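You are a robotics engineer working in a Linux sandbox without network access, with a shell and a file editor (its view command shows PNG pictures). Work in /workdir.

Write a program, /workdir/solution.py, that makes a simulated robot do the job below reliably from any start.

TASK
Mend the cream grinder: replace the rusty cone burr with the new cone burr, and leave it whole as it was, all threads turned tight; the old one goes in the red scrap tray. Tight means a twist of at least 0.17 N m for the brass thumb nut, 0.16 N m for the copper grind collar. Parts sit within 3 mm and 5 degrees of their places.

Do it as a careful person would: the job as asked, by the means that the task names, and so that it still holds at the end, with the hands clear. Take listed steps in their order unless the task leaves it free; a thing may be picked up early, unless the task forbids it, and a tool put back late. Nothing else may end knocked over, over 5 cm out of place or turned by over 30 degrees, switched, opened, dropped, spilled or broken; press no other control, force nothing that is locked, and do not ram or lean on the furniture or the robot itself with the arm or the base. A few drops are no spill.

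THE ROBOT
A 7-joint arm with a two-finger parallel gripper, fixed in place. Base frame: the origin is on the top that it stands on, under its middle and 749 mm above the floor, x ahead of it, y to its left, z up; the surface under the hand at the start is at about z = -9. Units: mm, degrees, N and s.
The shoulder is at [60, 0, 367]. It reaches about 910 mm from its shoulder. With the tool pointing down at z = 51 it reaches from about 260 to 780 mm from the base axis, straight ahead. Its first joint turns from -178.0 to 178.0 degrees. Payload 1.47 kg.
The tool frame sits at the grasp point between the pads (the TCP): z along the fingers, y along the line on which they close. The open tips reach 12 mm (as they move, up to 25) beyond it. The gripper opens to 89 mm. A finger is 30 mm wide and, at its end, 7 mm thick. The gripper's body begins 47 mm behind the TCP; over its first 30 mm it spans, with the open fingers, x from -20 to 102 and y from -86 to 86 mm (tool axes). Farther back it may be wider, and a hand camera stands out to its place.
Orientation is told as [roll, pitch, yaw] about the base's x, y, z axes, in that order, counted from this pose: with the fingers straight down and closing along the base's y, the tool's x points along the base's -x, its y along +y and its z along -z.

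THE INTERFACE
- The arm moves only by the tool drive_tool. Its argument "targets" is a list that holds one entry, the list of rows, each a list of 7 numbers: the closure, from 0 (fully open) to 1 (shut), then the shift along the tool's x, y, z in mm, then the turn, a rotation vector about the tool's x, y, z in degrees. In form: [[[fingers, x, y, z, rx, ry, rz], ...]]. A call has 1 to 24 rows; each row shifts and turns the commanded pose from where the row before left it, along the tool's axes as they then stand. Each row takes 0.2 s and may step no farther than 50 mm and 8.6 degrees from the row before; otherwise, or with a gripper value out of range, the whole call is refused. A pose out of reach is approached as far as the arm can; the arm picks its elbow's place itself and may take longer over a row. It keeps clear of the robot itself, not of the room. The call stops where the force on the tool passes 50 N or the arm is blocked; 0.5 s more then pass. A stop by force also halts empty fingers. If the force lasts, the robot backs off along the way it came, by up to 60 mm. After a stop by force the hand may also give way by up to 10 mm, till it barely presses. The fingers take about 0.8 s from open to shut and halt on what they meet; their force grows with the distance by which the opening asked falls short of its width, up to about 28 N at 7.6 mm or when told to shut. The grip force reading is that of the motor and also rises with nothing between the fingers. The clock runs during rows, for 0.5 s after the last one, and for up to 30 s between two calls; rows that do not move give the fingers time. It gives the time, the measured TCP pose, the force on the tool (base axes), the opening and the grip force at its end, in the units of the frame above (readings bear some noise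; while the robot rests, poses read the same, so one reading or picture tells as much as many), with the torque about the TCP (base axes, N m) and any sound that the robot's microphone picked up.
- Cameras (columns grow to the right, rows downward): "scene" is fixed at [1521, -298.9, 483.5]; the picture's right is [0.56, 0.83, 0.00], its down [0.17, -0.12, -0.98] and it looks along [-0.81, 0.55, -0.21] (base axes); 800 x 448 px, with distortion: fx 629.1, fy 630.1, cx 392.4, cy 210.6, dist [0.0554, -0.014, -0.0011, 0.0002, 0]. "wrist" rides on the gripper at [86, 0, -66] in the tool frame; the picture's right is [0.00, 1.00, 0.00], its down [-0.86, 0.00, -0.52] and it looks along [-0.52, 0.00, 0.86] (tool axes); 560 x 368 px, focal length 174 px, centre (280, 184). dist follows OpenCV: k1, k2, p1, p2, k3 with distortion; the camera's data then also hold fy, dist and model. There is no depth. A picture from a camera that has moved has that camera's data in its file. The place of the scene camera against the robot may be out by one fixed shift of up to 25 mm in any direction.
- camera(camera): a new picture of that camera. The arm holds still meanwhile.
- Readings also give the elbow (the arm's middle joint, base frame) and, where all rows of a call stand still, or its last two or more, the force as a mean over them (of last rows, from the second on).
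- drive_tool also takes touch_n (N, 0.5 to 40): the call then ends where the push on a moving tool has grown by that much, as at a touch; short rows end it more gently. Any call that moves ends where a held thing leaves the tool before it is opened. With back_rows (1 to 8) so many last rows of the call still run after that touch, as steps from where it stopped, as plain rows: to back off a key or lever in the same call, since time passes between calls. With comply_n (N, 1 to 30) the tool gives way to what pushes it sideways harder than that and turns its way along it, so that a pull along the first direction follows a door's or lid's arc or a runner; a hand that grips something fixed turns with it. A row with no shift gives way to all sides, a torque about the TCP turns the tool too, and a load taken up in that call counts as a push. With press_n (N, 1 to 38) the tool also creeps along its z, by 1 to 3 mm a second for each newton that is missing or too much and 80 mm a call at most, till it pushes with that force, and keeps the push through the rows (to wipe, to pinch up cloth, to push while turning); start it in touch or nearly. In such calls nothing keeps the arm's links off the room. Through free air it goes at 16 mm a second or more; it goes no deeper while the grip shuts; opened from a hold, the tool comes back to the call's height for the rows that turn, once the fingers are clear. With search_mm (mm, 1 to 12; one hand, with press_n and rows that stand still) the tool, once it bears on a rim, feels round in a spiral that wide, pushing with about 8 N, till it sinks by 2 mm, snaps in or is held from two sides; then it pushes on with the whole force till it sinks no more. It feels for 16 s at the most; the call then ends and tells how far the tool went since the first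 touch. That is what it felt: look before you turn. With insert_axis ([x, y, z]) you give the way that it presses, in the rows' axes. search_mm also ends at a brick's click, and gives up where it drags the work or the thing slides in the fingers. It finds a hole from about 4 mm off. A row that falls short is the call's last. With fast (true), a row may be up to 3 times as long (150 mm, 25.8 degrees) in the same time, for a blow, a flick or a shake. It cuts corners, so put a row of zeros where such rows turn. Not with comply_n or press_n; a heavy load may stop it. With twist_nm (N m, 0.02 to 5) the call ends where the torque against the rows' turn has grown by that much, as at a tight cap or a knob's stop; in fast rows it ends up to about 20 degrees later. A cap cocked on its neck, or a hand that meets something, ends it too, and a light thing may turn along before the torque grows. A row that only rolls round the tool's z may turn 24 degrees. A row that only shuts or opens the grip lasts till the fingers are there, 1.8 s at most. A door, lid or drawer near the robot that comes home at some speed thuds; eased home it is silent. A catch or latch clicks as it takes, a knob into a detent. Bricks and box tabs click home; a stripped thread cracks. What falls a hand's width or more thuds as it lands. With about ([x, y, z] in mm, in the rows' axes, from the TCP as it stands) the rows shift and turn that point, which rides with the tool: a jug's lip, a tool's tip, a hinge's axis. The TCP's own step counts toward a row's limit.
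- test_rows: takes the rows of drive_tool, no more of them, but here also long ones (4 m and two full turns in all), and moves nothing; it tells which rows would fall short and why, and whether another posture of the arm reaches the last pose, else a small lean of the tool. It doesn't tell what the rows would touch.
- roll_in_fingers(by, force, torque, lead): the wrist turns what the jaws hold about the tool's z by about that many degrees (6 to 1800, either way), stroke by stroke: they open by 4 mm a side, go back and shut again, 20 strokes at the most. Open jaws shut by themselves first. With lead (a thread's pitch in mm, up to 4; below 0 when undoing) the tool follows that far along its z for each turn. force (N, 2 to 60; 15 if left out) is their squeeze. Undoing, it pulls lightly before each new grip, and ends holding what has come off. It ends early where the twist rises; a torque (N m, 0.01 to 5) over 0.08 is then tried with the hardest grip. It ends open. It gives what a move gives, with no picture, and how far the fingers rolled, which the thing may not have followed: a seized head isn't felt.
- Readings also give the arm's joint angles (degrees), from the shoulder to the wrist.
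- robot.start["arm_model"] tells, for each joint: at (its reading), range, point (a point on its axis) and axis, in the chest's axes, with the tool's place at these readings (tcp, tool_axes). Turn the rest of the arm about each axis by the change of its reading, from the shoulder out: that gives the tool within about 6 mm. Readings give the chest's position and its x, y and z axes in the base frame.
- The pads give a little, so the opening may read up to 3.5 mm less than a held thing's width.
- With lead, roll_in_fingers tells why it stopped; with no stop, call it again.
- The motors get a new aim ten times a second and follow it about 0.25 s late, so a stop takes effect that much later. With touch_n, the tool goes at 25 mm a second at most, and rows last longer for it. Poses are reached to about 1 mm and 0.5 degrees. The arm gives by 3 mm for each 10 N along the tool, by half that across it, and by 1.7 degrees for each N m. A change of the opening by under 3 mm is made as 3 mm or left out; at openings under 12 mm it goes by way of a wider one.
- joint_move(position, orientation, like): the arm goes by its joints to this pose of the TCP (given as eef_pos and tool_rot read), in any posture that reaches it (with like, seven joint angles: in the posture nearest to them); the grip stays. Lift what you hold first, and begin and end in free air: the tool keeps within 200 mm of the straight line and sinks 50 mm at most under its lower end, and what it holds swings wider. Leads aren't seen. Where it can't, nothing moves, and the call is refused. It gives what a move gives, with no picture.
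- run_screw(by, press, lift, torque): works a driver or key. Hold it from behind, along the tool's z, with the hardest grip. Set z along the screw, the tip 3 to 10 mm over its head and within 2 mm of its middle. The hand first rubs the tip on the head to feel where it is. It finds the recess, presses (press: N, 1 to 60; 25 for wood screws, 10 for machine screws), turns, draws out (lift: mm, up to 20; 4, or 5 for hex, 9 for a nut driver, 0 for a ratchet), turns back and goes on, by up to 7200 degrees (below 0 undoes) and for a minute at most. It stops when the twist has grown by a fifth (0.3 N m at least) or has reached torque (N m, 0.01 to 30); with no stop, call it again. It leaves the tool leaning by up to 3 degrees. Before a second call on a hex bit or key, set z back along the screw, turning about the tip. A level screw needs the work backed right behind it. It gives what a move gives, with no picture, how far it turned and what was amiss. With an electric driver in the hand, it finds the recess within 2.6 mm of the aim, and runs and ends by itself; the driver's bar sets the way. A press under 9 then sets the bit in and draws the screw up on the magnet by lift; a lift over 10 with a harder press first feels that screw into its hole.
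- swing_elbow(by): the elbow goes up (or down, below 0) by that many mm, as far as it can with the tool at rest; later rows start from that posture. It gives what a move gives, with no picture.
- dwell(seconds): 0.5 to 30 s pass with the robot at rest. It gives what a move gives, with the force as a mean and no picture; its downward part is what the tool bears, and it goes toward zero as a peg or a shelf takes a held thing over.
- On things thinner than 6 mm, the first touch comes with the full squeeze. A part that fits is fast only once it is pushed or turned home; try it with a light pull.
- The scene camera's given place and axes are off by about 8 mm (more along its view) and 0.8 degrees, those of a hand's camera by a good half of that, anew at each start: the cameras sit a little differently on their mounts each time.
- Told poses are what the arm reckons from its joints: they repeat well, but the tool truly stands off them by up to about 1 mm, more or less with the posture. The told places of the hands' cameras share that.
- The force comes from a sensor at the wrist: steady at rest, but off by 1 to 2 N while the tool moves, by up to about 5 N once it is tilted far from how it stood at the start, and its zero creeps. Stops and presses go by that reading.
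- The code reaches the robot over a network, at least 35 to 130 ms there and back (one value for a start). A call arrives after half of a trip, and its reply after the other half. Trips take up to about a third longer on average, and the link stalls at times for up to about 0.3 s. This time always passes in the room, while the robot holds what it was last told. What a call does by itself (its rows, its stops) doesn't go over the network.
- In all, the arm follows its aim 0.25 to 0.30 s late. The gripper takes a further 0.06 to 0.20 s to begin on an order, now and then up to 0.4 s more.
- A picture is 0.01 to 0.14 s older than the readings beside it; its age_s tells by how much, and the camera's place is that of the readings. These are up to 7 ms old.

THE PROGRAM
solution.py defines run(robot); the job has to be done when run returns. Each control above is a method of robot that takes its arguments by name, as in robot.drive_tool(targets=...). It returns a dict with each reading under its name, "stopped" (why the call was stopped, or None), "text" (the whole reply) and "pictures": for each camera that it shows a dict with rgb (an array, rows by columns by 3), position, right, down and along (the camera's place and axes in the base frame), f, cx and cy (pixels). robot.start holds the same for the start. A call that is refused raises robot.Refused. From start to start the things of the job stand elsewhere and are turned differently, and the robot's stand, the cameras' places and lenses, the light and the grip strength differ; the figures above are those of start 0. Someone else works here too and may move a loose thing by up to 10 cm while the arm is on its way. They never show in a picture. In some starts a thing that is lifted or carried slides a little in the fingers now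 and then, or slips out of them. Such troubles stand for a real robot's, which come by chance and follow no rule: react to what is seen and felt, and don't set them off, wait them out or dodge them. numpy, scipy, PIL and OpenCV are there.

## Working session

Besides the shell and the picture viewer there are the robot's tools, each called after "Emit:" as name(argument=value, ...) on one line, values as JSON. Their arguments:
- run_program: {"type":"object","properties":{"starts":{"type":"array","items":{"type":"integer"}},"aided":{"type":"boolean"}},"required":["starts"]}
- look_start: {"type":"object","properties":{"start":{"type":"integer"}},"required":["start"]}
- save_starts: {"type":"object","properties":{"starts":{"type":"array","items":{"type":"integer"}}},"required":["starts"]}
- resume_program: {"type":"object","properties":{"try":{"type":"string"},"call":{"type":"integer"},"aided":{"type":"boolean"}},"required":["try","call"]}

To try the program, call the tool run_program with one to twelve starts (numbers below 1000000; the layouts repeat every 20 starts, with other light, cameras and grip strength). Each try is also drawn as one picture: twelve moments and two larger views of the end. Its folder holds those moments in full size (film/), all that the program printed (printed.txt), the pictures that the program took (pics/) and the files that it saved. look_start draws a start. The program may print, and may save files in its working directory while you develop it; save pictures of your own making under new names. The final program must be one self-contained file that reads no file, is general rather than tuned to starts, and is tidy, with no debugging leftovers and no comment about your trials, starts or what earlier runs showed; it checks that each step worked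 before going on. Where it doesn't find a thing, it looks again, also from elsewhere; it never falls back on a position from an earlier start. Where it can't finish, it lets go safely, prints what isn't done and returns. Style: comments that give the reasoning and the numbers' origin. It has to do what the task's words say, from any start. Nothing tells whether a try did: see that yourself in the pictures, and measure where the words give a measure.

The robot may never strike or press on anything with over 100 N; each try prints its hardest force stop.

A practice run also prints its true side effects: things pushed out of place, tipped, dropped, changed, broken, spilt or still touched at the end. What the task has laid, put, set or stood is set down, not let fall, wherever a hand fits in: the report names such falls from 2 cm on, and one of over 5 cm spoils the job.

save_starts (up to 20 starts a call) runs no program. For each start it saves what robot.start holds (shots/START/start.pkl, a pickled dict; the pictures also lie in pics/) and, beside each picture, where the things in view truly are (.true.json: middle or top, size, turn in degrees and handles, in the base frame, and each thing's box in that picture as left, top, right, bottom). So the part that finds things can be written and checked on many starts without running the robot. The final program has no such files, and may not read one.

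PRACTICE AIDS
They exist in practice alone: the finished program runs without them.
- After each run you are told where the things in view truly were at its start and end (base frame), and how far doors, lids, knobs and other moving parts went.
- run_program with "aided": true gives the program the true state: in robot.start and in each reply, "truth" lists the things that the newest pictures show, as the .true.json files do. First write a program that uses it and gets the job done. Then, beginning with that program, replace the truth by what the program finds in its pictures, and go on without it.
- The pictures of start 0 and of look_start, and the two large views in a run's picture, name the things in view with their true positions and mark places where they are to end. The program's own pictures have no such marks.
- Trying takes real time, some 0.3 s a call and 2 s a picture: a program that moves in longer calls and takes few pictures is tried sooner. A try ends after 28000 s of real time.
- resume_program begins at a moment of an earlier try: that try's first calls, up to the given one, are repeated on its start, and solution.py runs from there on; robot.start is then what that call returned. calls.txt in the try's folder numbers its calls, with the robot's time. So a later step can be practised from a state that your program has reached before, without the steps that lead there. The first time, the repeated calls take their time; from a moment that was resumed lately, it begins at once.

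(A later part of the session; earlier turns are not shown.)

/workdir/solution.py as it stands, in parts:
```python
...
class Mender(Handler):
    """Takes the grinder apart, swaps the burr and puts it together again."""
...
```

```bash
cd /workdir/dev; cat src/50_handle.py
```

```text
# ---------------------------------------------------------------- picking up and setting down

class Handler(Lookout):
    """Takes parts from above, sets them down, and stands up those that lie."""

    def __init__(self, robot):
        super().__init__(robot)
        self.tabs = 0.0  # the direction of the ring burr's two tabs, against the heading of the hand that holds it
        self.way_back = (0, 0)  # the sides from which the slanted hand parked the pile, and took it off

    def lower(self, goal, careful, force=3.0):
        """Go straight down to `goal`, the last `careful` mm slowly. False if something is met first.

        Friction leaves the arm a little beside its aim, and by much the same amount all the
        way down, so the miss at the end of the first stretch is made good in the second.
        """
        arm = self.arm
        free = arm.aim[2] < goal[2] + careful + 1 or arm.move(goal + careful * UP, pace=5, touch_n=force + 1)
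        free = free and arm.move(goal + at_height(arm.aim - arm.p, 0), pace=1.6, touch_n=force)
        if "out of reach" in arm.stopped or "blocked" in arm.stopped:  # neither is a touch at the fingers
            arm.move(arm.aim + 40 * UP, pace=10)
            raise OutOfReach("the arm does not get that far down")
        return free

    def shut_on(self, part, pose, width=None):
        """Grip a part that stands at `pose`, and make sure that it is what the fingers met."""
        arm, width = self.arm, width or part.width
        in_hand = pose.seen_from(arm.p, arm.axes)
        arm.fingers(width - part.squash if part.squash else 0)
        if abs(arm.opening + part.squash - width) > 4:
            self.let_go(min(width + 25, FULL_OPENING))
            raise Trouble(f"the fingers missed the {part.name}")
        # The pads centre the part between them and line it up with their faces.
        self.held, self.in_hand = part, Pose(in_hand.foot * [1, 0, 1], unit(in_hand.axis * [1, 0, 1]))

    def let_go(self, opening, rise=45.0):
        self.held = None
        self.arm.fingers(opening)
        self.arm.move(self.arm.aim + rise * UP, pace=20, rest=1)
        self.arm.settle()

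    def lift_clear(self):
        """Draw the held part straight up until it is clear of what stood under and in it."""
        arm, part = self.arm, self.held
        self.bench.forget(part)
        planner, pose = self.planner(), self.held_pose()
        depth = -planner.headroom(planner.roomy, np.vstack([part.shape.surface(pose), pose.foot]))
        arm.move(arm.aim + (np.clip(depth, 0, 45) + 25) * UP, pace=10)
        self.check_hold()
        arm.settle()

    def sides(self, part):
        """Headings of the hand to try for a part, counted from straight outward."""
        if not part.slant:
            return sorted(range(-135, 136, 15), key=abs)
        # A slanted hand works across the arm, where the wrist is well bent; loaded, it cannot change sides.
        # It goes back the way it came if it can, which leaves the pile turned as it was.
        before = self.way_back[bool(self.held)]
        sides = sorted((80, -80, 100, -100, 60, -60, 120, -120), key=lambda side: abs(side - before) > 10)
        return [side for side in sides if not self.held or side * self.arm.wound < 0]

    def grips(self, part, pose, sides):
        """Those grips on an upright part, with the hand turned to these sides, for which there is room."""
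        planner, hull = self.planner(without=part), hand_points(part.gape)
        if level_distance(pose.foot, self.bench.axis) < 3:  # the map is too coarse for fingers inside the grinder
            hull = hull[hull[:, 2] < -40]
        grips = [part.grip(pose, azimuth(pose.foot) + side) for side in sides]
        return [(p, axes) for p, axes in grips if planner.allows(p + UP, axes, hull)]  # heights are 1 mm in doubt

    def hover(self, part, pose, top, sides):
        """Go above a part with the fingers ready for it. False if it cannot be taken from above."""
        hull, grips = hand_points(part.gape), self.grips(part, pose, sides)
        return self.travel([(at_height(p, top + gap - (hull @ axes[2]).min()), axes)
                            for gap in (12, 75) for p, axes in grips], part.gape, margin=4)

    def tab_bearing(self, view, pose):
        """The direction of the ring burr's red tabs, or None if neither shows."""
        angles = np.arange(0, 360, 0.5)
        outward = compass(angles) @ rot(swing(UP, pose.axis)).T
        points = pose.at(TAB_TOP) + np.array([23, 24, 25])[:, None, None] * outward
        red = (RED.fits(view.colours(points), self.bench.grey) * view.sees(points)).mean(0)
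        red *= outward @ unit(at_height(view.eye - pose.foot, 0)) > -0.2  # the ring hides its far side
        # A tab spans about 14 degrees; anything red that is wider is in the background.
        merit = 2 * ndimage.uniform_filter1d(red, 28, mode="wrap") - 2 * ndimage.uniform_filter1d(red, 56, mode="wrap")
        if merit.max() < 0.3:
            return None
        offsets = wrap(angles - angles[merit.argmax()])
        return angles[merit.argmax()] + np.average(offsets, weights=red * (abs(offsets) < 14))

    def take_loose(self, part):
        """Take an upright part from above and on its axis. False if it is not there."""
        bench, tabs = self.bench, None
        for _ in range(6):
            pose = bench.loose[part]
            sides = self.sides(part) if tabs is None else wrap(tabs - azimuth(pose.foot), 180) + np.array([0, 30, -30])
            if not self.hover(part, pose, pose.foot[2] + part.shape.height, sides):
                self.shift(part)
                return False
            view = self.look()
            seen, score = self.fit_upright(part.shape, pose, [view], 14)
            if score < PART_SCORE:
                break
            bench.loose[part] = seen = Pose.upright(at_height(seen.foot, pose.foot[2]))
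            if part is RING:  # its tabs have to stay clear of the pads and in the camera's view
                tabs = self.tab_bearing(view, seen)
                if tabs is None or abs(wrap(tabs - self.arm.heading, 180)) > 35:
                    tabs = self.arm.heading + 90 if tabs is None else tabs
                    continue
                self.tabs = tabs - self.arm.heading  # once it is lifted, the red tray may show behind them
            if level_distance(seen.foot, pose.foot) < 5:
                self.grip(part, seen)
                return True
        bench.lose(part, pose.foot)
        return False

    def grip(self, part, pose):
        """From right above an upright part, go down and grip it."""
        if not self.lower(part.grip(pose, self.arm.heading)[0], 5, force=5):
            self.let_go(min(part.width + 30, FULL_OPENING))
            raise Trouble(f"the fingers met something on the way to the {part.name}")
        self.shut_on(part, pose)

    def placings(self, part, in_hand, spot, tilt=0.0, leeway=20.0):
        """Tool poses that set a held part on a spot at about this tilt, best first, as (p, axes)."""
        surface, found = part.shape.surface(in_hand), []
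        for nod in range(-60, 61, 5):
            miss = abs(angle_between(hand(0) @ rot(EY * nod) @ in_hand.axis, UP) - tilt)
            for rank, side in enumerate(self.sides(part) if miss <= leeway + 1 else ()):
                axes = hand(azimuth(spot) + side) @ rot(EY * nod)
                p = at_height(spot - axes @ in_hand.at(part.shape.height / 2), spot[2] - (surface @ axes[2]).min())
                found.append((abs(nod) + 1.3 * miss + 0.4 * rank, p, axes))
        return [placing[1:] for placing in sorted(found, key=lambda placing: placing[0])]

    def set_down(self, p, axes):
        """Lower the held part until it stands, about where the TCP is at `p`, and let go."""
        arm, part = self.arm, self.held
        if not self.travel([(p + rise * UP, axes) for rise in (28, 45)], margin=0):
            raise OutOfReach(f"there is no clear way to set the {part.name} down")
        in_the_air = self.lower(p - 20 * UP, 25)
        self.check_hold()
        if in_the_air:
            raise Trouble(f"there is nothing to bear the {part.name}")
        pose = self.in_hand.carried_by(at_height(arm.p, p[2]), arm.axes)
        self.bench.loose[part] = pose if pose.tilt > 3 else Pose.upright(pose.foot)
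        self.let_go(min(max(arm.opening, part.width) + 34, FULL_OPENING), max(part.shape.height, 35))

    def peer_under(self, poses):
        """Go near one of these tool poses, to where the camera sees past the held part to what is under it."""
        vantages = []
        for p, axes in poses:
            # From a slanted hand the camera looks straight down on the load, which hides much more.
            offsets = ([(50, 130, 0), (50, -130, 0), (65, 170, 60), (65, -170, 60)] if self.held.slant
                       else [(self.held.shape.radius + 25, 0, 0), (25, 0, 0)])
            ahead = unit(at_height(axes[:, 0], 0))
            easier = min(axes[:, 1], -axes[:, 1], key=lambda side: abs(level_distance(p + 130 * side, SHOULDER) - 450))
            vantages += [(p - back * ahead + aside * easier + rise * UP, axes) for back, aside, rise in offsets]
        return self.look() if self.travel(vantages) else None

    def park(self):
        """Stand the held part on bare table near the grinder."""
        part, bench, planner = self.held, self.bench, self.planner()
        for spot in bench.free_spots(part.shape.radius + 42, 115, bench.axis):
            placings = self.placings(part, self.in_hand, spot, 0, 2) or self.placings(part, self.in_hand, spot, 0, 180)
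            placing = next((each for each in placings[:19] if planner.allows(*each, hand_points(part.gape))), None)
            view = placing and self.peer_under([(placing[0] + 40 * UP, placing[1])])
            if not view:
                continue
            view.mask(part.shape.surface(self.held_pose()))
            patch = spot + (part.shape.radius + 10) * lattice(*[np.linspace(-1, 1, 13)] * 2, [0])
            # Something may have been put there since the table was mapped.
            if TABLE_GREY.fits(view.colours(patch[view.sees(patch)]), bench.grey).mean() > 0.8:
                bench.spent.append(spot)
                self.set_down(*placing)
                del bench.spent[-1]
                return
        raise OutOfReach(f"there is no room to put the {part.name}")

    def grasps(self, part, pose):
        """Ways to pinch a part across its axis however it lies, best first, as (p, axes, width)."""
        level, found = unit(np.cross(UP, pose.axis + 1e-3 * EX)), []
        for around in range(0, 360, 15):
            across = rot(pose.axis * around) @ level
            if abs(across[2]) > 0.4:
                continue
            along_axis = np.column_stack([np.cross(pose.axis, across), across, -pose.axis])
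            for cost, slant, in_hand, width in part.holds:
                axes = along_axis @ rot(-EY * slant)
                leaning = angle_between(axes[:, 2], -UP)
                if leaning < 61 and abs(wrap(bearing(axes[:, 0]) - azimuth(pose.foot))) < 150:
                    # What the hand cannot make good by leaning when it puts the part down is left as tilt.
                    cost += leaning + 60 * abs(across[2]) + 1.2 * max(abs(slant) - 50, 0)
                    found.append((cost, pose.foot - axes @ in_hand.foot, axes, width))
        return [grasp[1:] for grasp in sorted(found, key=lambda grasp: grasp[0])]

    def shifts(self, part, pose, planner, spots, laid=False):
        """Pairs of a grasp and a placing that stand the part on one of the spots, or lay it there."""
        tilt, leeway = (min(part.lying[0], 100), 15) if laid else (0, part.steady)
        for p, axes, width in self.grasps(part, pose):
            in_hand = pose.seen_from(p, axes)
            if abs(angle_between(in_hand.axis, -UP) - tilt) > leeway + 60:
                continue
            hull = np.vstack([hand_points(width + 18), hand_points(width + 8)])
            if planner.allows(p - 1.5 * UP, axes, hull) and planner.reaches(p + 70 * UP, axes):
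                placings = (placing for spot in spots for placing in self.placings(part, in_hand, spot, tilt, leeway)
                            if planner.allows(*placing, hull, 2.5))
                for placing in islice(placings, 0, 12 if laid else 1, 2):
                    # It is only worth laying a part down so that it can be stood up from there.
                    if not laid or next(self.shifts(part, in_hand.carried_by(*placing), planner, spots), None):
                        yield p, axes, width, placing
                        break

    def plan_shift(self, wanted):
        """Ways to move a part, and after those, ways to move the parts that lie against it."""
        bench = self.bench
        gaps = {part: np.linalg.norm(pose.foot - bench.loose[wanted].foot) for part, pose in bench.loose.items()}
        for part in sorted((part for part in gaps if gaps[part] < 100), key=gaps.get):
            pose, planner = bench.loose[part], self.planner(without=part)
            spots = [spot for elbow_room in (190, 150, 115)
                     for spot in bench.free_spots(part.shape.radius + 45, elbow_room, pose.foot, part)[:1]]
            for laid in () if part.pieces else (False, True):
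                for shift in islice(self.shifts(part, pose, planner, spots, laid), 10):
                    yield part, pose, *shift

    def shift(self, wanted):
        """Bring a part out onto open table, standing it up as far as one grip allows."""
        for part, pose, p, axes, width, placing in self.plan_shift(wanted):
            rises = 2 * part.shape.radius + np.array([5, 25, 70])
            if not self.travel([(p + rise * UP, axes) for rise in rises], width + 18, margin=0):
                continue
            if not self.lower(p, 6) and self.arm.p[2] > p[2] + 3:
                self.let_go(width + 25)
                raise Trouble(f"the fingers met something on the way to the {part.name}")
            self.shut_on(part, pose, width)
            self.lift_clear()
            self.set_down(*placing)
            self.examine(part, self.bench.loose[part].at(part.shape.height / 2))
            return
        raise OutOfReach(f"the {wanted.name} cannot be reached")

    def is_handy(self, part):
        """Whether a loose part stands upright and by itself where the hand can take it."""
        pose = self.bench.loose[part]
        return (pose.tilt < 7 and pose.foot[2] < self.bench.z + 30 and 250 < level_distance(pose.foot, SHOULDER) < 660
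                and bool(self.grips(part, pose, self.sides(part))))

    def put_down_rest(self, part):
        """Put down whatever piece of a fallen pile has stayed in the fingers."""
        arm = self.arm
        arm.fingers(0)
        if arm.opening > 6 and self.lower(arm.aim - 8 * UP, 8):  # there is one, and nothing bears it
            self.park()
            self.bench.lose(part, self.bench.loose[part].at(part.shape.height))
        else:
            self.let_go(FULL_OPENING)

    def make_handy(self, part):
        """Find a part if it is lost, and bring it to where and how it can be taken from above."""
        if self.held in self.bench.lost:
            self.put_down_rest(self.held)
        for _ in range(6):
            self.find(part)
            if part not in self.bench.loose or self.is_handy(part):
                return
            self.shift(part)
        raise Trouble(f"the {part.name} will not stand up")
```

```bash
cd /workdir/dev; cat src/60_job.py; cat trace.py; ls
```

```text
# ---------------------------------------------------------------- the repair

WIND = 140.0  # how far the hand rolls to either side in a screwing stroke
COAXINGS = 4  # how often a part that sticks is helped before it is taken out again


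class Mender(Handler):
    """Takes the grinder apart, swaps the burr and puts it together again."""

    def __init__(self, robot):
        super().__init__(robot)
        self.slots = 0.0  # the direction of the neck's two slots, against the grinder's yaw
        self.idle_twist = 0.0  # what the torque sensor reads with the fingers open

    def sides_for(self, part, turning):
        """How the hand may be turned at the grinder: wound up for a thread, along the slots for the ring."""
        if part is RING:
            return [wrap(self.bench.yaw + self.slots - azimuth(self.bench.axis), 180)]
        return [turning * WIND] if part.pitch else self.sides(part)

    def over_grinder(self, part):
        """Go above the topmost part, wherever the grinder now is."""
        bench = self.bench
        for _ in range(3):
            if not self.hover(part, bench.seat(part), bench.stack_top(), self.sides_for(part, -1)):
                raise OutOfReach("the grinder cannot be reached")
            view = self.look()
            if self.sight_grinder(view):
                return view
            self.follow_grinder()
        raise Trouble("the grinder is not as it was left")

    def regrip(self, part, wound, rise):
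        """Let go of a threaded part that stands `rise` over its seat, roll the hand back and grip again."""
        arm, pose = self.arm, Pose.upright(self.bench.seat(part).at(rise))
        goal, axes = part.grip(pose, azimuth(pose.foot) - wound)
        self.held, self.bench.fitted[part] = None, rise
        arm.fingers(part.width + 12)
        arm.roll(wound - arm.wound, sink=arm.aim[2] - goal[2])
        if level_distance(goal, arm.aim) > 0.9 or angle_between(arm.aim_axes[:, 2], -UP) > 0.7:
            arm.move(goal, axes)
        self.idle_twist = arm.twist
        self.shut_on(part, pose)

    def comes_away(self):
        """A light pull, which tells a part that is loose from one that its thread holds."""
        free = self.arm.move(self.arm.aim + 6 * UP, pace=1, touch_n=4)
        self.check_hold()
        return free

    def unscrew(self, part):
        arm, rise = self.arm, self.bench.fitted[part]
        for _ in range(14):
            wound = arm.wound
            arm.roll(-WIND - wound, part.pitch)
            rise = min(rise + part.pitch * (wound - arm.wound) / 360, part.thread)
            if self.comes_away():
                return
            self.regrip(part, WIND, rise)
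        self.let_go(part.gape)
        raise Trouble(f"the {part.name} does not come off")

    def take_fitted(self, part):
        bench = self.bench
        view = self.over_grinder(part)
        tabs = self.tab_bearing(view, bench.seat(part)) if part is RING else None
        if tabs is not None:
            self.slots = wrap(tabs - bench.yaw, 180)
        self.grip(part, Pose.upright(bench.seat(part).at(bench.fitted[part])))
        if part.pitch:
            self.unscrew(part)
        return True

    def take(self, part):
        """End with the part in the fingers, held from above and clear of everything."""
        if self.held is part and abs(angle_between(self.in_hand.axis, -UP) - part.slant) > 3:
            self.park()  # it is still held askew from being picked up off its side
            self.bench.lose(part, self.bench.loose[part].foot)
        for _ in range(5):
            if self.held is part:
                return
            self.make_handy(part)
            if self.take_fitted(part) if part in self.bench.fitted else self.take_loose(part):
                self.lift_clear()
        raise Trouble(f"the {part.name} cannot be got hold of")

    def take_off(self, part):
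        if part in self.bench.lost:
            self.make_handy(part)
        if part not in self.bench.loose or level_distance(self.bench.loose[part].foot, self.bench.axis) < 110:
            self.take(part)
            taken_from = -self.arm.wound
            self.park()
            if part.slant:
                self.way_back = (-self.arm.wound, taken_from)

    def in_tray(self, part):
        origin, yaw = self.bench.panels["tray"]
        if part not in self.bench.loose:
            return False
        middle = (self.bench.loose[part].at(part.shape.height / 2) - origin) @ rot(UP * yaw)
        return bool((abs(middle[:2]) < np.array(TRAY_SIZE) / 2 - 10).all())

    def sight_tray(self):
        """See where the tray is now, first from short of its last place and then from further off."""
        bench = self.bench
        origin = bench.panels["tray"][0]
        view = self.look_at(origin - 70 * compass(azimuth(origin)), 170, 0)
        if not (view and bench.find_panel("tray", [view])):
            del bench.panels["tray"]
            bench.views = []
            bench.take_in(self.look_round(origin, 300))
            self.find_panels()

    def scrap(self, part):
        """Stand the old burr in the middle of the tray."""
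        bench = self.bench
        self.find(part)
        if self.in_tray(part):
            return
        self.take(part)
        self.sight_tray()
        planner, hull = self.planner(), hand_points(part.width + 34)
        middle = bench.panels["tray"][0] + TRAY_FLOOR * UP
        for p, axes in self.placings(part, self.in_hand, middle, leeway=part.steady):
            if planner.allows(p, axes, hull) and planner.allows(p + 45 * UP, axes, hull):
                self.set_down(p, axes)
                self.examine(part, bench.loose[part].at(part.shape.height / 2))
                if not self.in_tray(part):
                    raise Trouble(f"the {part.name} is not in the tray")
                return
        raise OutOfReach("the scrap tray cannot be reached")

    def check_scrap(self, part):
        """See that the old burr is still in the tray, and put it back if it is not."""
        self.sight_tray()
        if part in self.bench.loose:
            self.examine(part, self.bench.loose[part].at(part.shape.height / 2))
        self.scrap(part)

    def sight_held(self, view):
        """How far the upright part has slid down in the fingers, as the picture shows it."""
        arm, part, pose = self.arm, self.held, self.held_pose()
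        if part.squash:
            view = view.squashed(pose.foot, arm.axes[:, 1], (arm.opening + 1) / part.width)
        play = np.linspace(-1.5, 1.5, 7) if part.pieces else [0]  # of a pile only the loose lid shows
        shifts = lattice(play, play, np.arange(-22, 12, 0.25))
        scores = part.shape.agreement(pose, [view], shifts, blur=0.7)
        return -shifts[scores.argmax(), 2] if scores.max() > 0.7 * PART_SCORE else 0.0

    def allow_for_slide(self, slide):
        if abs(slide) > 1.4:  # less than that is within the camera's error
            self.in_hand = Pose(self.in_hand.at(-slide), self.in_hand.axis)

    def offer(self, part):
        """Bring the held part over its seat. The TCP's place when the part is home."""
        arm, bench = self.arm, self.bench
        for _ in range(3):
            above = at_height(bench.axis, bench.stack_top() + 25)
            view = self.peer_under([(above - axes @ self.in_hand.foot, axes)
                                    for _, axes in self.grips(part, bench.seat(part), self.sides_for(part, 1))])
            if not view:
                self.park()  # with empty fingers the arm can change its posture
                raise OutOfReach("the grinder cannot be reached")
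            self.allow_for_slide(self.sight_held(view))
            if not self.sight_grinder(view, 3 if part.slant else 0):  # a view from far aside is less exact
                self.follow_grinder()
                continue
            turn = wrap(bench.yaw + self.slots - arm.heading - self.tabs, 180) if part is RING else 0
            axes = part.grip(bench.seat(part), arm.heading + turn)[1]
            home = bench.seat(part).foot - axes @ self.in_hand.foot
            clear = home[2] + bench.stack_top() + 20 - bench.seat(part).foot[2]
            arm.move(at_height(home, max(arm.aim[2], clear)), axes, pace=20)
            self.check_hold()
            return home
        raise Trouble("the grinder is not as it was left")

    def coax(self, part, attempt):
        """Help a part that has stopped short: by light pushes, and after those by feeling round."""
        arm, still, down = self.arm, [np.zeros(6)] * 4, (-self.arm.aim_axes[2]).tolist()
        if attempt == COAXINGS - 1:
            arm.drive(still, press_n=7, search_mm=3, insert_axis=down)
        elif part is RING and attempt != 1:  # rocking lets its tabs find the slots
            arm.drive(still + [np.r_[np.zeros(5), turn] for turn in [1.0] * 4 + [-1.0] * 8 + [1.0] * 4], press_n=4)
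        else:  # a chamfer pushes the part toward the middle, and the hand goes with that
            idle = arm.force
            arm.drive(still, press_n=5 + attempt, insert_axis=down)
            aside = at_height(arm.force - idle, 0)
            arm.move(arm.aim + 1.5 * UP + unit(aside) * (np.linalg.norm(aside) > 1))
        self.lower(arm.aim - 45 * UP, 45)
        self.check_hold()

    def insert(self, part):
        """Lower the held part onto its seat, or onto the start of its thread."""
        bench = self.bench
        home = self.offer(part)
        rest = bench.seat(part).foot[2] + part.thread
        self.lower(home - 9 * UP, bench.stack_top() - bench.seat(part).foot[2] + 14)
        if abs(self.held_pose().foot[2] - rest) < 1.4:
            return
        self.check_hold()
        for attempt in range(COAXINGS + 1):
            self.allow_for_slide(self.sight_held(self.look()))
            if self.held_pose().foot[2] - rest < 2.2:  # whatever it can catch on is at least 3 mm higher
                return
            if attempt < COAXINGS:
                self.coax(part, attempt)
        # It may sit askew in the fingers by now, so it is stood down to be taken afresh.
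        self.lift_clear()
        self.park()
        raise Trouble(f"the {part.name} does not go into its place")

    def run_down(self, part):
        """Turn a part down its thread until the twist begins to rise."""
        arm, turned, caught = self.arm, 0.0, False
        for _ in range(14):
            if not caught:
                arm.move(arm.aim - 1.2 * UP)  # about 3 N, so that the thread takes
            wound = arm.wound
            arm.roll(WIND - wound, part.pitch, pace=12, twist_nm=0.08)
            turned += arm.wound - wound
            rise = max(part.thread - part.pitch * turned / 360, 0)
            if "torque" in arm.stopped:
                return rise
            caught = caught or not self.comes_away()
            if not caught:
                turned, rise = 0.0, part.thread
                self.lower(arm.aim - 12 * UP, 12)
            self.regrip(part, -WIND, rise)
        return None

    def tighten(self, part):
        """Turn by small steps, reading the twist at rest, to well over what is asked.

        A stop by twist is no use here: the hand springs back after it and would undo the thread.
        """
        arm, best = self.arm, 0.0
        for _ in range(3):
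            self.regrip(part, -30, 0)
            for _ in range(24):
                arm.roll(3, part.pitch, rest=1)
                twist = arm.twist - self.idle_twist
                # A weak grip slides round before the full twist, and then its best has to do.
                if twist > 1.6 * part.tight or best > 1.2 * part.tight and twist > best - 0.015 and twist <= best:
                    return True
                best = max(best, twist)
        return False

    def sits_right(self, part, views):
        """Whether the pictures show the part level and down on its seat."""
        bench = self.bench
        bench.forget(part)
        seat, below = bench.seat(part), [bench.stack()]
        shifts = np.arange(-2, 12, 0.7)[:, None] * UP
        pose = Pose.upright(seat.foot + shifts[part.shape.agreement(seat, views, shifts, 0.7, below).argmax()])
        pose = part.shape.refine(pose, views, [0.5 * EX, 0.5 * EY, 2 * UP], [EX, EY], below)
        score = part.shape.agreement(pose, views, around=below)[0]
        bench.fitted[part] = 0.0
        return (score > PART_SCORE and is_whole(part, pose, views, bench.grey)
                and np.linalg.norm(pose.foot - seat.foot) < 2.5 and pose.tilt < 4)

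    def fit(self, part):
        arm, bench = self.arm, self.bench
        self.make_handy(part)
        if part in bench.fitted and not part.pitch:  # it has been found in its place
            return
        self.take(part)
        self.insert(part)
        bench.fitted[part] = part.thread
        left = self.run_down(part) if part.pitch else 0
        # A thread that binds with half of it still to go is crossed, and must not be forced.
        fast = not part.pitch or left is not None and left < part.thread / 2 and self.tighten(part)
        self.let_go(part.gape, bench.stack_top() + 40 - arm.p[2])
        if not fast:
            raise Trouble(f"the {part.name} does not screw down")
        view, top = self.look(), at_height(bench.axis, bench.stack_top())
        self.sight_grinder(view)
        if not (self.sits_right(part, [view]) or self.sits_right(part, self.look_round(top, 50))):
            bench.axis = at_height(top, bench.z)  # a part that sits askew is no guide to the axis
            bench.lose(part, top)
            raise Trouble(f"the {part.name} does not sit right")

    def persist(self, step, *part):
        """Do a step, and when it goes wrong, go at it again from how things then are."""
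        for tries_left in reversed(range(4)):
            try:
                return step(*part)
            except Trouble as trouble:
                if not tries_left:
                    raise
                print(f"Trying again: {trouble}.")
                if part and part[0] in self.bench.loose and not self.held:
                    self.bench.lose(part[0], self.bench.loose[part[0]].foot)

    def fetch(self, part):
        """Find the spare and stand it in easy reach."""
        if self.held:
            self.park()
        if part not in self.bench.lost and part not in self.bench.loose:
            self.bench.lose(part, self.bench.panels.get("card", [self.bench.axis])[0])
        self.make_handy(part)

    def withdraw(self):
        """Put down whatever is in the fingers, and lift the hand clear."""
        arm = self.arm
        if self.held:
            try:
                self.park()
            except Trouble:
                if self.held:  # whatever is under it will have to do
                    self.lower(at_height(arm.aim, self.bench.z), 40)
                    self.let_go(FULL_OPENING)
        if self.bench:
            self.travel([(at_height(self.bench.axis, self.OVERHEAD), hand(azimuth(self.bench.axis)))])

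    def uncover(self, part):
        """Find a piece of the pile, and lift it off any piece that it still rides on and hides."""
        bench = self.bench
        if self.held:
            self.park()
        self.find(part)
        if part in bench.loose and part.shape.surface(bench.loose[part])[:, 2].min() > bench.z + 30:
            rim = bench.loose[part].at(8)  # each piece plugs this deep into the next
            bench.lost.update((piece, rim) for piece in PILE.pieces if piece in bench.lost)
            self.make_handy(part)

    def piecemeal(self, steps):
        """The steps that are left, with the pile's pieces found from the top down and handled one by one."""
        bench = self.bench
        near = bench.loose[PILE].foot if PILE in bench.loose else bench.lost.get(PILE, bench.axis)
        bench.forget(PILE)
        bench.lost.update(dict.fromkeys(PILE.pieces, near))
        spelt_out = [("find the {}", self.uncover, piece) for piece in reversed(PILE.pieces)]
        for words, step, part in steps:
            pieces = part.pieces[::-1] if step == self.take_off else part.pieces
            spelt_out += [(words, step, piece) for piece in pieces or [part]]
        return spelt_out

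    def mend(self):
        """Work through the repair as far as it goes. What is left undone, in words."""
        steps = [("find the grinder and the scrap tray", self.survey),
                 ("find the {}", self.fetch, NEW),  # before anything is taken apart
                 *[("take off the {}", self.take_off, part) for part in reversed(COVERING)],
                 ("put the {} in the scrap tray", self.scrap, RUSTY),
                 *[("fit the {}", self.fit, part) for part in (NEW, *COVERING)],
                 ("see that the {} is still in the tray", self.check_scrap, RUSTY)]
        while steps:
            try:
                self.persist(*steps[0][1:])
                del steps[0]
            except Trouble as trouble:
                if steps[0][-1] is not PILE or self.held:
                    print(f"Giving up: {trouble}.")
                    break
                print(f"Going on piece by piece: {trouble}.")
                steps = self.piecemeal(steps)
        undone = [words.format(*(each.name for each in part)) for words, _, *part in steps]
        try:
            self.persist(self.withdraw)
        except Trouble:
            undone.append("lift the hand clear")
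        return undone


def run(robot):
    undone = Mender(robot).mend()
    print(f"Not done: {'; '.join(undone)}." if undone else "The grinder is mended.")


# ======== development harness (not part of the final program) ========
import pickle as _pk, time as _time, inspect as _insp, functools as _ft, traceback as _tb
_L = open('log.txt', 'w'); _S = dict(depth=0, n=0, calls=0, truth={}, job=None)
def _f(x):
    if isinstance(x, Part): return x.name.split()[-1] if x not in (NEW, RUSTY, RING, PILE) else 'pile' if x is PILE else x.name.split()[0]
    if isinstance(x, Pose): return f'P({_f(x.foot)} t{x.tilt:.1f}@{bearing(x.axis):.0f})'
    if isinstance(x, View): return f"V{x.picture.get('n', 0)}"
    if isinstance(x, Shape): return 'S'
    if isinstance(x, np.ndarray):
        if x.shape == (3, 3): h, l = heading_and_lean(x); return f'H({h:.1f} l{l[0]:.1f},{l[1]:.1f})'
        return '[' + ' '.join(f'{v:.1f}' for v in x) + ']' if x.ndim == 1 and len(x) < 9 else f'A{x.shape}'
    if isinstance(x, (float, np.floating)): return f'{x:.2f}'
    if isinstance(x, (list, tuple)): return '(' + ', '.join(_f(v) for v in x[:4]) + (f' ..{len(x)}' if len(x) > 4 else '') + ')'
    if callable(x): return getattr(x, '__name__', 'fn')
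    return str(x)
def log(*a): print(' ' * _S['depth'] + ' '.join(_f(x) for x in a), file=_L, flush=True)
def _wrap(cls, name, quiet):
    fn = getattr(cls, name)
    @_ft.wraps(fn)
    def w(self, *a, **k):
        if isinstance(self, Lookout): _S['job'] = self
        if not quiet: log('>' + name, *a)
        _S['depth'] += 1; t = _time.process_time()
        try: r = fn(self, *a, **k)
        except Exception as e:
            _S['depth'] -= 1
            if not getattr(e, 'logged', 0): log('!!' + name, repr(e)); e.logged = 1
            raise
        _S['depth'] -= 1; t = _time.process_time() - t
        if name in ('sight_held', 'shut_on'): log('=' + name, self.in_hand, r, self.arm.squeeze)
        elif name == 'sight_grinder': log('=' + name, r, self.bench.axis, self.bench.yaw)
        elif name == 'sits_right': log('=sits_right', r)
        elif name == 'survey': log('=survey', self.mount, self.bench.axis, self.bench.yaw, *[(k, *v) for k, v in self.bench.panels.items()])
        elif quiet: log('=' + name, *a[:quiet - 1], '->', r, f'{t:.0f}s' if t > 2 else '')
        return r
    setattr(cls, name, w)
for _c in (Lookout, Handler, Mender):
    for _n, _v in list(vars(_c).items()):
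        if _insp.isfunction(_v) and _n not in ('__init__', 'look', 'hull', 'planner', 'check_hold', 'travel', 'grip_point', 'placings', 'grasps', 'slot_heading', 'heading_for', 'held_pose', 'shifts', 'plan_shift', 'is_handy', 'take_fitted', 'look_at', 'look_round', 'persist', 'mend', 'hover', 'take', 'lower', 'let_go', 'lift_clear', 'allow_for_slide', 'follow', 'sides', 'grips', 'sides_for', 'peer_under'):
            _wrap(_c, _n, {'fit_upright': 1, 'resting_places': 2, 'spot_lid': 1, 'tab_bearing': 1, 'plan_shift': 1, 'sight_held': 1, 'sight_grinder': 1, 'shut_on': 1, 'comes_away': 1, 'sits_right': 2, 'in_tray': 1}.get(_n, 0))
_wrap(Bench, 'find_panel', 2)
class _Proxy:
    def __init__(s, r): s.r = r; s.start = r.start; s.Refused = r.Refused; s.note(r.start); _pk.dump(r.start, open('start.pkl', 'wb'))
    def note(s, o):
        for t in o.get('truth', []):
            if 'centre' in t: _S['truth'][t['name']] = t
    def __getattr__(s, name):
        def call(**k):
            o = getattr(s.r, name)(**k); s.note(o); _S['calls'] += 1; j = _S['job']
            if name == 'camera':
                P = o['pictures'][k['camera']]; _S['n'] += 1; P['n'] = _S['n']
                tag = [f.function for f in _insp.stack()[1:] if f.function not in ('w', 'look', 'call', 'look_at', 'look_round', 'peer_under', '<listcomp>', '<genexpr>')][0]
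                b = j.bench
                _pk.dump(dict(P, p=j.arm.p, R=j.arm.axes, opening=j.arm.opening, truth=dict(_S['truth']), mount=j.mount, held=j.held and j.held.name, in_hand=j.held and (j.in_hand.foot, j.in_hand.axis),
                              bench=b and dict(axis=b.axis, yaw=b.yaw, grey=b.grey, fitted={x.name: v for x, v in b.fitted.items()}, lost={x.name: v for x, v in b.lost.items()}, loose={x.name: (v.foot, v.axis) for x, v in b.loose.items()}, panels=dict(b.panels))), open(f"p{_S['n']:03d}_{tag}.pkl", 'wb'))
                log(f"#{_S['calls']} pic {_S['n']} {tag}")
            elif name == 'test_rows':
                if o['text'].startswith('would') or _S['calls'] < 25: log(f"#{_S['calls']} test", o['text'][:120])
            elif 'eef_pos' in o:
                R = Rotation.from_euler('xyz', o['tool_rot'], degrees=True).as_matrix() @ FINGERS_DOWN; rows = np.array(k.get('targets', [[[0] * 7]])[0], float)
                st = (o['stopped'] or '').replace('stopped in ', '').split(';')[0].replace('the force on the tool changed by as much as was asked', 'touch').replace('the torque grew by the amount asked', 'twist')
                extra = [l for l in o['text'].split('\n') if any(w in l for w in ('sound', 'hear', 'click', 'crack', 'thud', 'first touch', 'short'))]
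                t = j and j.held and _S['truth'].get((j.held.pieces or [j.held])[0].name)
                log(f"#{_S['calls']} t{o['clock']:.0f} {len(rows)}r d{_f(rows[:, 1:4].sum(0))} rz{rows[:, 6].sum():.0f}", *[f'{a}={_f(v)}' for a, v in k.items() if a not in ('targets', 'like', 'position', 'orientation')], '|', np.array(o['eef_pos']), R,
                    'F', np.array(o.get('mean force', o['ft_force'])), f"T{o['torque'][2]:.2f} o{o['opening']:.1f}", st, *extra, f"true{t['centre']} tilt{t['tilt']}" if t else '', f"yaw{t['yaw']:.0f}" if t and j.held.pitch else '', 'q' + str([int(v) for v in o['joint angles']]) if abs(o['joint angles'][2]) > 50 or j and j.held is PILE and len(rows) > 8 and not k.get('touch_n') or 'short' in st else '')
            return o
        return call
_run = run
def run(robot):
    try: _run(_Proxy(robot))
    except Exception: log(_tb.format_exc()); raise
base.py
build.sh
burrset.py
core.py
ctx.sh
data.py
e1.py
e2.py
e3.py
e4.py
e5.py
e6.py
e7.py
ed.py
final_046.py
lg.py
mounts.pkl
shapes0.py
sheet.py
src
src_v1
src_v2
src_v3
src_v4
src_v5
t_8.py
t_burr.py
t_cal.py
t_dbg.py
t_find.py
t_find2.py
t_held.py
t_held2.py
t_leaf.py
t_leaf2.py
t_lid.py
t_mos.py
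t_neck.py
t_plan.py
t_plate.py
t_rim.py
t_scan.py
t_scan2.py
t_slides.py
t_st.py
t_stand.py
t_tab.py
trace.py
util.py
x_bel.py
x_bel2.py
x_burr.py
x_drop.py
x_drop2.py
x_droppile.py
x_droppile2.py
x_el.py
x_extra.py
x_pile.py
x_rel.py
x_test.py
```

```bash
cd /workdir/dev; cp ../solution.py final_049.py; sed -n 275,330p src/20_vision.py; sed -n 1,135p src/30_things.py; cat > x_stop.py <<'E'

_orig_persist = Mender.persist
def _p(self, step, *part):
    try:
        return step(*part)
    except Trouble as t:
        print('stop', t)
        raise SystemExit
Mender.persist = _p
_run2 = run
def run(robot):
    try: _run2(robot)
    except SystemExit: pass
E
./build.sh trace.py x_stop.py; head -c 1500 ../runs/049_start113/calls.txt; ls ../runs/049_start113
```

```text
def edge_errors(view, points, normals, pixels, weights, reach):
    """Distances of points from their edges, flattened so that wrong pairs count little."""
    scale = reach / 3.5
    gaps = ((view.project(points) - pixels) * normals).sum(1) / scale
    return np.sign(gaps) * scale * np.sqrt(weights * np.log1p(gaps ** 2))


def calibrate(shape, pose, height_error, views):
    """How the hand camera sits on its mount, from views of one upright part from all sides.

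    Each view on its own puts the part a little elsewhere; the right mount makes them agree.
    """
    found = []
    for view in views:
        across = np.arange(-26, 26.1, 1.3)
        towards = [view.axes[:, 0], view.axes[:, 1], unit(pose.foot - view.eye)]
        shifts = lattice(across, across, np.arange(-20, 21, 4)) @ towards
        shift = shifts[shape.agreement(pose, [view], shifts, blur=1.0).argmax()]
        found.append(Pose.upright(pose.foot + shift))
    guess = np.r_[np.zeros(6), pose.foot]
    spread = np.array([4, 4, 6, 0.5, 0.5, 0.5, 99, 99, height_error])  # mount as the robot's notes give it
    best = guess
    for reaches in ((2.5, 1.5), (1.5,), (1.25,)):
        found = [shape.refine(each, [view], 2 * np.eye(3), reaches=reaches) for view, each in zip(views, found)]
        pairs = [shape.matches(each, view, 1.25) for view, each in zip(views, found)]

        def errors(trial):
            parts = [3 * (trial - guess) / spread]
            for view, each, (points, *rest) in zip(views, found, pairs):
                view.remount(trial[:6])
                parts.append(edge_errors(view, points - each.foot + trial[6:], *rest, 6))
            return np.concatenate(parts)

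        best = least_squares(errors, best).x
        for view in views:
            view.remount(best[:6])
        found = [Pose.upright(best[6:])] * len(views)
    return best[:6], found[0]


# ---------------------------------------------------------------- the parts and the table

@dataclass
class Colour:
    """Ranges of hue, saturation and brightness, taken against the grey of the table.

    Dividing by the table's colour removes the camera's cast and the light's strength.
    """
    hue: tuple = (-180, 180)
    saturation: tuple = (0, 1)
    brightness: tuple = (0, 99)

    def fits(self, rgb, grey):
        hsv = cv2.cvtColor((rgb / grey).astype(np.float32).reshape(-1, 1, 3), cv2.COLOR_RGB2HSV)
        hsv[..., 0] = wrap(hsv[..., 0])
        low, high = np.transpose([self.hue, self.saturation, self.brightness])
        return ((hsv >= low) & (hsv <= high)).all(-1).reshape(rgb.shape[:-1]).astype(np.float32)


TABLE_GREY = Colour(saturation=(0, 0.16), brightness=(0.55, 1.4))  # from shadow to sheen


@dataclass(eq=False)
class Part:
    name: str
    shape: Shape
    colour: Colour
    seat: float   # height of its foot over the table when it is in the grinder
    width: float  # where the fingers take it
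    tips: float   # height of the fingertips over its foot when they do
    steady: float = 30.0      # a tilt from which it safely drops back onto its foot
    lying: tuple = (90, 180)  # tilts at which it comes to rest if it falls over
    perches: tuple = ()       # heights at which it may ride on parts that have come down with it
    squash: float = 0.0       # how far it is squeezed, if it is too soft for the full grip
    pitch: float = 0.0        # of its thread, if it has one,
    thread: float = 0.0       # the length of that thread,
    tight: float = 0.0        # and the twist that the task asks for
    pieces: tuple = ()        # the loose parts that it is piled up from, if any
    slant: float = 0.0        # how far from the vertical the fingers come at it

    @property
    def gape(self):
        """The opening with which the fingers pass over it."""
        return min(self.width + 24, FULL_OPENING)

    def grip(self, pose, heading):
        """The tool's pose, as (p, axes), when the fingers hold the part standing upright at `pose`."""
        axes = hand(heading) @ rot(EY * self.slant)
        # Of slanted pads only the upper corners pass the axis; the rest stays off the parts above and below.
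        tips = pose.foot + self.tips * UP - 4 * at_height(axes[:, 2], 0)
        return tips - tip_reach(self.width - 2) * axes[:, 2], axes

    @cached_property
    def holds(self):
        """Ways for it to sit between the pads, as (cost, slant, pose in the tool's frame, width)."""
        shape, found = self.shape, []
        widest = shape.corners[shape.corners[:, 0] > shape.radius - 0.1, 1].mean()
        usual = (self.tips + shape.height) / 2 + 1
        for extra, height, width in ((0, usual, self.width), (40, widest, 2 * shape.radius)):
            tip = tip_reach(width)
            pad = lattice(np.linspace(-15, 15, 11), [width / 2 + 1.5], tip - np.arange(0, 40, 3))
            for slant in range(-180, 180, 5):
                axis = rot(EY * slant) @ -UP
                for off_middle, depth in ((0, 12), (0, 6), (5, 6), (-5, 6), (9.5, 5.5), (-9.5, 5.5)):
                    pose = Pose([off_middle, 0, tip - depth] - height * axis, axis)
                    if not shape.contains((pad - pose.foot) @ pose.frame()).any():  # nothing wider is in the way
                        found.append((extra + abs(off_middle) - depth, slant, pose, width))
        return found


BURR_FORM = ([[(4.2, 0), (15, 0), (15, 3), (10, 19), (10, 30), (4.2, 30)]],
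             [(15, 0), (10.2, 30), (4.3, 30), (4.2, 0)])
LID = Part("bellows lid",
           Shape([[(0, 0), (21, 0), (21, 6.6), (29, 6.6), (29, 13), (27.1, 16), (9, 16), (9, 27), (7.5, 29), (0, 29)]],
                 [(21, 0), (29, 6.6), (29, 13), (27.1, 16), (9, 27)]),
           Colour((20, 115), (0.07, 0.55), (0.8, 9)), seat=240, width=18, tips=18, steady=55,
           lying=(90, 144), perches=(35, 72))
BELLOWS = Part("bellows",
               Shape([[(21.8, 0), (25.3, 0), (25.3, 8), (29, 8), (29, 42), (21.8, 42)]],
                     [(21.8, 0), (25.3, 0), (29, 8), (29, 42), (21.8, 42)]),
               Colour(brightness=(0, 0.5)), seat=205, width=58, tips=21, perches=(37,), squash=5)
HOPPER = Part("dosing hopper",
              Shape([[(14.5, 0), (18, 0), (18, 9), (23.5, 9), (29, 20), (29, 45), (25.6, 45), (25.6, 23), (14.5, 10)]],
                    [(14.5, 0), (18, 0), (23.5, 9), (29, 45), (25.6, 45), (25.6, 23), (14.5, 10)]),
              Colour(saturation=(0, 0.4), brightness=(0.42, 99)), seat=168, width=58, tips=22, steady=20,
              lying=(52, 71, 90, 180))
COLLAR = Part("copper grind collar",
              Shape([[(26, 0), (29.3, 0), (29.3, 33), (28.7, 34), (20.4, 34), (19, 32), (19, 23), (26, 23)]],
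                    [(26, 0), (29.3, 0), (28.7, 34), (20.4, 34), (19.1, 31.7)]),
              Colour((5, 42), (0.42, 1)), seat=143, width=59, tips=12, steady=40, pitch=2, thread=6, tight=0.16)
RING = Part("ring burr",
            Shape([[(17, 0), (21.5, 0), (21.5, 22), (13.5, 22), (13.5, 14)]],
                  [(17, 0), (21.5, 0), (21.5, 22), (13.5, 22)]),
            Colour(saturation=(0, 0.6), brightness=(0, 0.68)), seat=144, width=43, tips=11.5, steady=40)
NUT = Part("brass thumb nut",
           Shape([[(3.3, 0), (11.7, 0), (11.7, 12.4), (3.3, 12.9)]],
                 [(3.3, 0), (11.7, 0.3), (11.6, 12.4), (3.3, 12.9)]),
           Colour((30, 75), (0.25, 1)), seat=172, width=23.5, tips=2, steady=40, lying=(90,),
           pitch=1, thread=6.2, tight=0.17)
RUSTY = Part("rusty cone burr", Shape(*BURR_FORM), Colour((5, 42), (0.42, 1), (0, 1.1)),
             seat=142, width=20, tips=19, lying=(100, 180))
NEW = Part("new cone burr", Shape(*BURR_FORM, fluted=True), Colour(brightness=(0.45, 99)),
           seat=142, width=20, tips=19, lying=(100, 180))
# The soft bellows is best left alone, so it rides on the hopper together with its lid. The pile is
# too tall to be reached over; at a slant of 50 degrees the lid stays 5 mm clear of the hand's body.
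PILE = Part("hopper with its bellows and lid",
            stacked([(piece.shape, piece.seat - HOPPER.seat) for piece in (HOPPER, BELLOWS, LID)]), Colour(),
            seat=168, width=58, tips=18, lying=(), pieces=(HOPPER, BELLOWS, LID), slant=50)
COVERING = (NUT, RING, COLLAR, PILE)  # what goes on after the cone burr, in order
RANK = {RUSTY: 0, NEW: 0, NUT: 1, RING: 2, COLLAR: 3, PILE: 4, HOPPER: 4, BELLOWS: 5, LID: 6}

# What stays on the grinder's top plate: the threaded neck, and the shaft on its hub.
NECK = Shape([[(16.8, 0), (26, 0), (26, 9.4), (25.6, 10), (23, 10), (23, 2), (16.8, 2)],
              [(0, 0), (4, 0), (4, 29), (3, 30), (3, 40), (0, 40)]],
             [(12.1, 0), (16.8, 2), (23, 10), (25.6, 10), (3, 39.6)])
PLATE_TOP, NECK_TOP = 142.0, 152.0  # of the grinder's body and of its neck, over the table
TAB_TOP = 7.0  # of the ring burr's tabs, over its foot
TRAY_SIZE, TRAY_RIM, TRAY_FLOOR = (140, 110), 25.0, 4.0
CARD_SIZE, CARD_TOP = (100, 80), 12.0
BASE_SIZE, BASE_AHEAD = (116, 162), 19.0  # the grinder's base, whose middle is ahead of the axis
RED = Colour((-15, 15), (0.55, 1), (0.5, 9))


def rectangle(size, height, middle=(0, 0)):
    """A level panel: its middle and its two half sides."""
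    return np.array([(*middle, height), (size[0] / 2, 0, 0), (0, size[1] / 2, 0)], float)


# The leaflet is a sheet, 420 mm wide and 265 mm high, that leans back from its lower edge.
LEAFLET_PANEL = np.array([(0, 76, 136), (210, 0, 0), (0, 76, 129)], float)

# Colour, panel, first step of the search, and the least score that counts as found.
PANELS = {"tray": (RED, rectangle(TRAY_SIZE, TRAY_RIM), 12, 0.55),
          "card": (Colour((24, 48), (0.35, 0.72), (0.8, 9)), rectangle(CARD_SIZE, CARD_TOP), 12, 0.55),
          "leaflet": (Colour(saturation=(0, 0.33), brightness=(1.25, 9)), LEAFLET_PANEL, 24, 0.4)}
1 3.6 s joint_move
2 3.7 s camera
3 6.5 s drive_tool
4 6.7 s camera
5 8.7 s drive_tool
6 8.8 s camera
7 14.2 s drive_tool
8 17.9 s drive_tool
9 18.7 s drive_tool
10 20.4 s drive_tool
11 20.5 s camera
12 24.0 s drive_tool
13 24.1 s camera
14 27.6 s drive_tool
15 27.7 s camera
16 31.1 s drive_tool
17 31.3 s camera
18 34.5 s test_rows
19 37.5 s drive_tool
20 37.6 s camera
21 37.9 s test_rows
22 41.8 s drive_tool
23 41.9 s camera
24 42.1 s test_rows
25 46.0 s drive_tool
26 46.1 s camera
27 76.1 s test_rows
28 77.5 s drive_tool
29 77.7 s camera
30 78.0 s test_rows
31 81.8 s drive_tool
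32 81.9 s camera
33 82.2 s test_rows
34 86.0 s drive_tool
35 86.1 s camera
36 94.4 s drive_tool
37 97.6 s joint_move
38 97.8 s test_rows
39 99.4 s drive_tool
40 99.5 s camera
41 104.4 s drive_tool
42 105.9 s drive_tool
43 107.9 s drive_tool
44 109.7 s drive_tool
45 110.7 s test_rows
46 115.7 s drive_tool
47 115.9 s camera
48 116.1 s test_rows
49 119.1 s drive_tool
50 120.7 s drive_tool
51 122.6 s drive_tool
52 124.4 s drive_tool
53 126.5 s drive_tool
54 129.3 s drive_tool
55 134.6 s joint_move
56 134.7 s test_rows
57 136.5 s drive_tool
58 136.7 s camera
59 138.7 s drive_tool
60 140.1 s drive_tool
61 142.4 s drive_tool
62 145.4 s drive_tool
63 146.8 s drive_tool
64 148.6 s drive_tool
65 151.9 s drive_tool
66 153.7 s drive_tool
67 156.8 s drive_tool
68 158.3 s drive_tool
69 160.2 s drive_tool
70 163.4 s drive_tool
71 165.3 s drive_tool
72 168.4 s drive_tool
73 169.8 s drive_tool
74 171.6 s drive_tool
7calls.txt
film
film.png
pics
printed.txt
solution.py
```

Emit:
run_program(starts=[113,119], aided=true)

```text
start 113: the program ran to its end; ended at 760 s after 376 calls; force stops 0; side effects: none; picture: runs/050_start113/film.png
truly, at the start (base frame, mm): cream grinder middle [168.0, 487.0, 85.0], turned -53.0 degrees; new cone burr middle [298.0, 311.0, 21.0], turned -125.0 degrees; dosing hopper middle [183.0, 498.0, 185.0], turned -53.0 degrees; bellows middle [183.0, 498.0, 221.0], turned -53.0 degrees; bellows lid middle [183.0, 498.0, 249.0], turned -53.0 degrees; copper grind collar middle [183.0, 498.0, 154.0], turned -53.0 degrees; red scrap tray top [7.0, 681.0, -2.0], turned -40.0 degrees
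truly, at the end (base frame, mm): cream grinder middle [168.0, 486.0, 85.0], turned -54.0 degrees; dosing hopper middle [184.0, 498.0, 185.0], turned -54.0 degrees; bellows middle [184.0, 498.0, 221.0], turned -54.0 degrees; bellows lid middle [184.0, 498.0, 249.0], turned -54.0 degrees; copper grind collar middle [183.0, 498.0, 154.0], turned -5.0 degrees; rusty cone burr middle [9.0, 684.0, 13.0], turned -35.0 degrees; red scrap tray top [7.0, 681.0, -2.0], turned -40.0 degrees; red t-shirt middle [381.0, 628.0, 16.0], its own corners (two of the hem, then the upper outer ends) [[351.0, 582.0, -3.0], [382.0, 635.0, -4.0], [441.0, 593.0, -5.0], [284.0, 703.0, -4.0]], the middle of its top edge [402.0, 682.0, -4.0], 22% lying open
The grinder is mended.

start 119: the program ran to its end; ended at 77 s after 35 calls; force stops 0; side effects: none; picture: runs/050_start119/film.png
truly, at the start (base frame, mm): cream grinder middle [412.0, 292.0, 86.0], turned 43.0 degrees; new cone burr middle [550.0, 528.0, 7.0], turned -141.0 degrees; dosing hopper middle [399.0, 306.0, 185.0], turned 43.0 degrees; bellows middle [399.0, 306.0, 221.0], turned 43.0 degrees; bellows lid middle [399.0, 306.0, 249.0], turned 43.0 degrees; copper grind collar middle [399.0, 306.0, 155.0], turned 43.0 degrees; red scrap tray top [199.0, 463.0, -1.0], turned 17.0 degrees
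truly, at the end (base frame, mm): cream grinder middle [412.0, 292.0, 86.0], turned 43.0 degrees; new cone burr middle [550.0, 528.0, 7.0], turned -141.0 degrees; dosing hopper middle [399.0, 306.0, 185.0], turned 43.0 degrees; bellows middle [399.0, 306.0, 221.0], turned 43.0 degrees; bellows lid middle [399.0, 306.0, 249.0], turned 43.0 degrees; copper grind collar middle [399.0, 306.0, 155.0], turned 43.0 degrees; red scrap tray top [199.0, 463.0, -1.0], turned 17.0 degrees; spare part card middle [622.0, 463.0, 7.0], turned -5.0 degrees; grinder leaflet middle [687.0, 747.0, 127.0], turned 15.0 degrees; red t-shirt middle [329.0, 714.0, 17.0], its own corners (two of the hem, then the upper outer ends) [[361.0, 669.0, -2.0], [322.0, 717.0, -4.0], [383.0, 758.0, -4.0], [224.0, 649.0, -4.0]], the middle of its top edge [285.0, 752.0, -3.0], 22% lying open; red scrap tray middle [199.0, 463.0, 7.0], turned 17.0 degrees
stop the new cone burr cannot be reached
```

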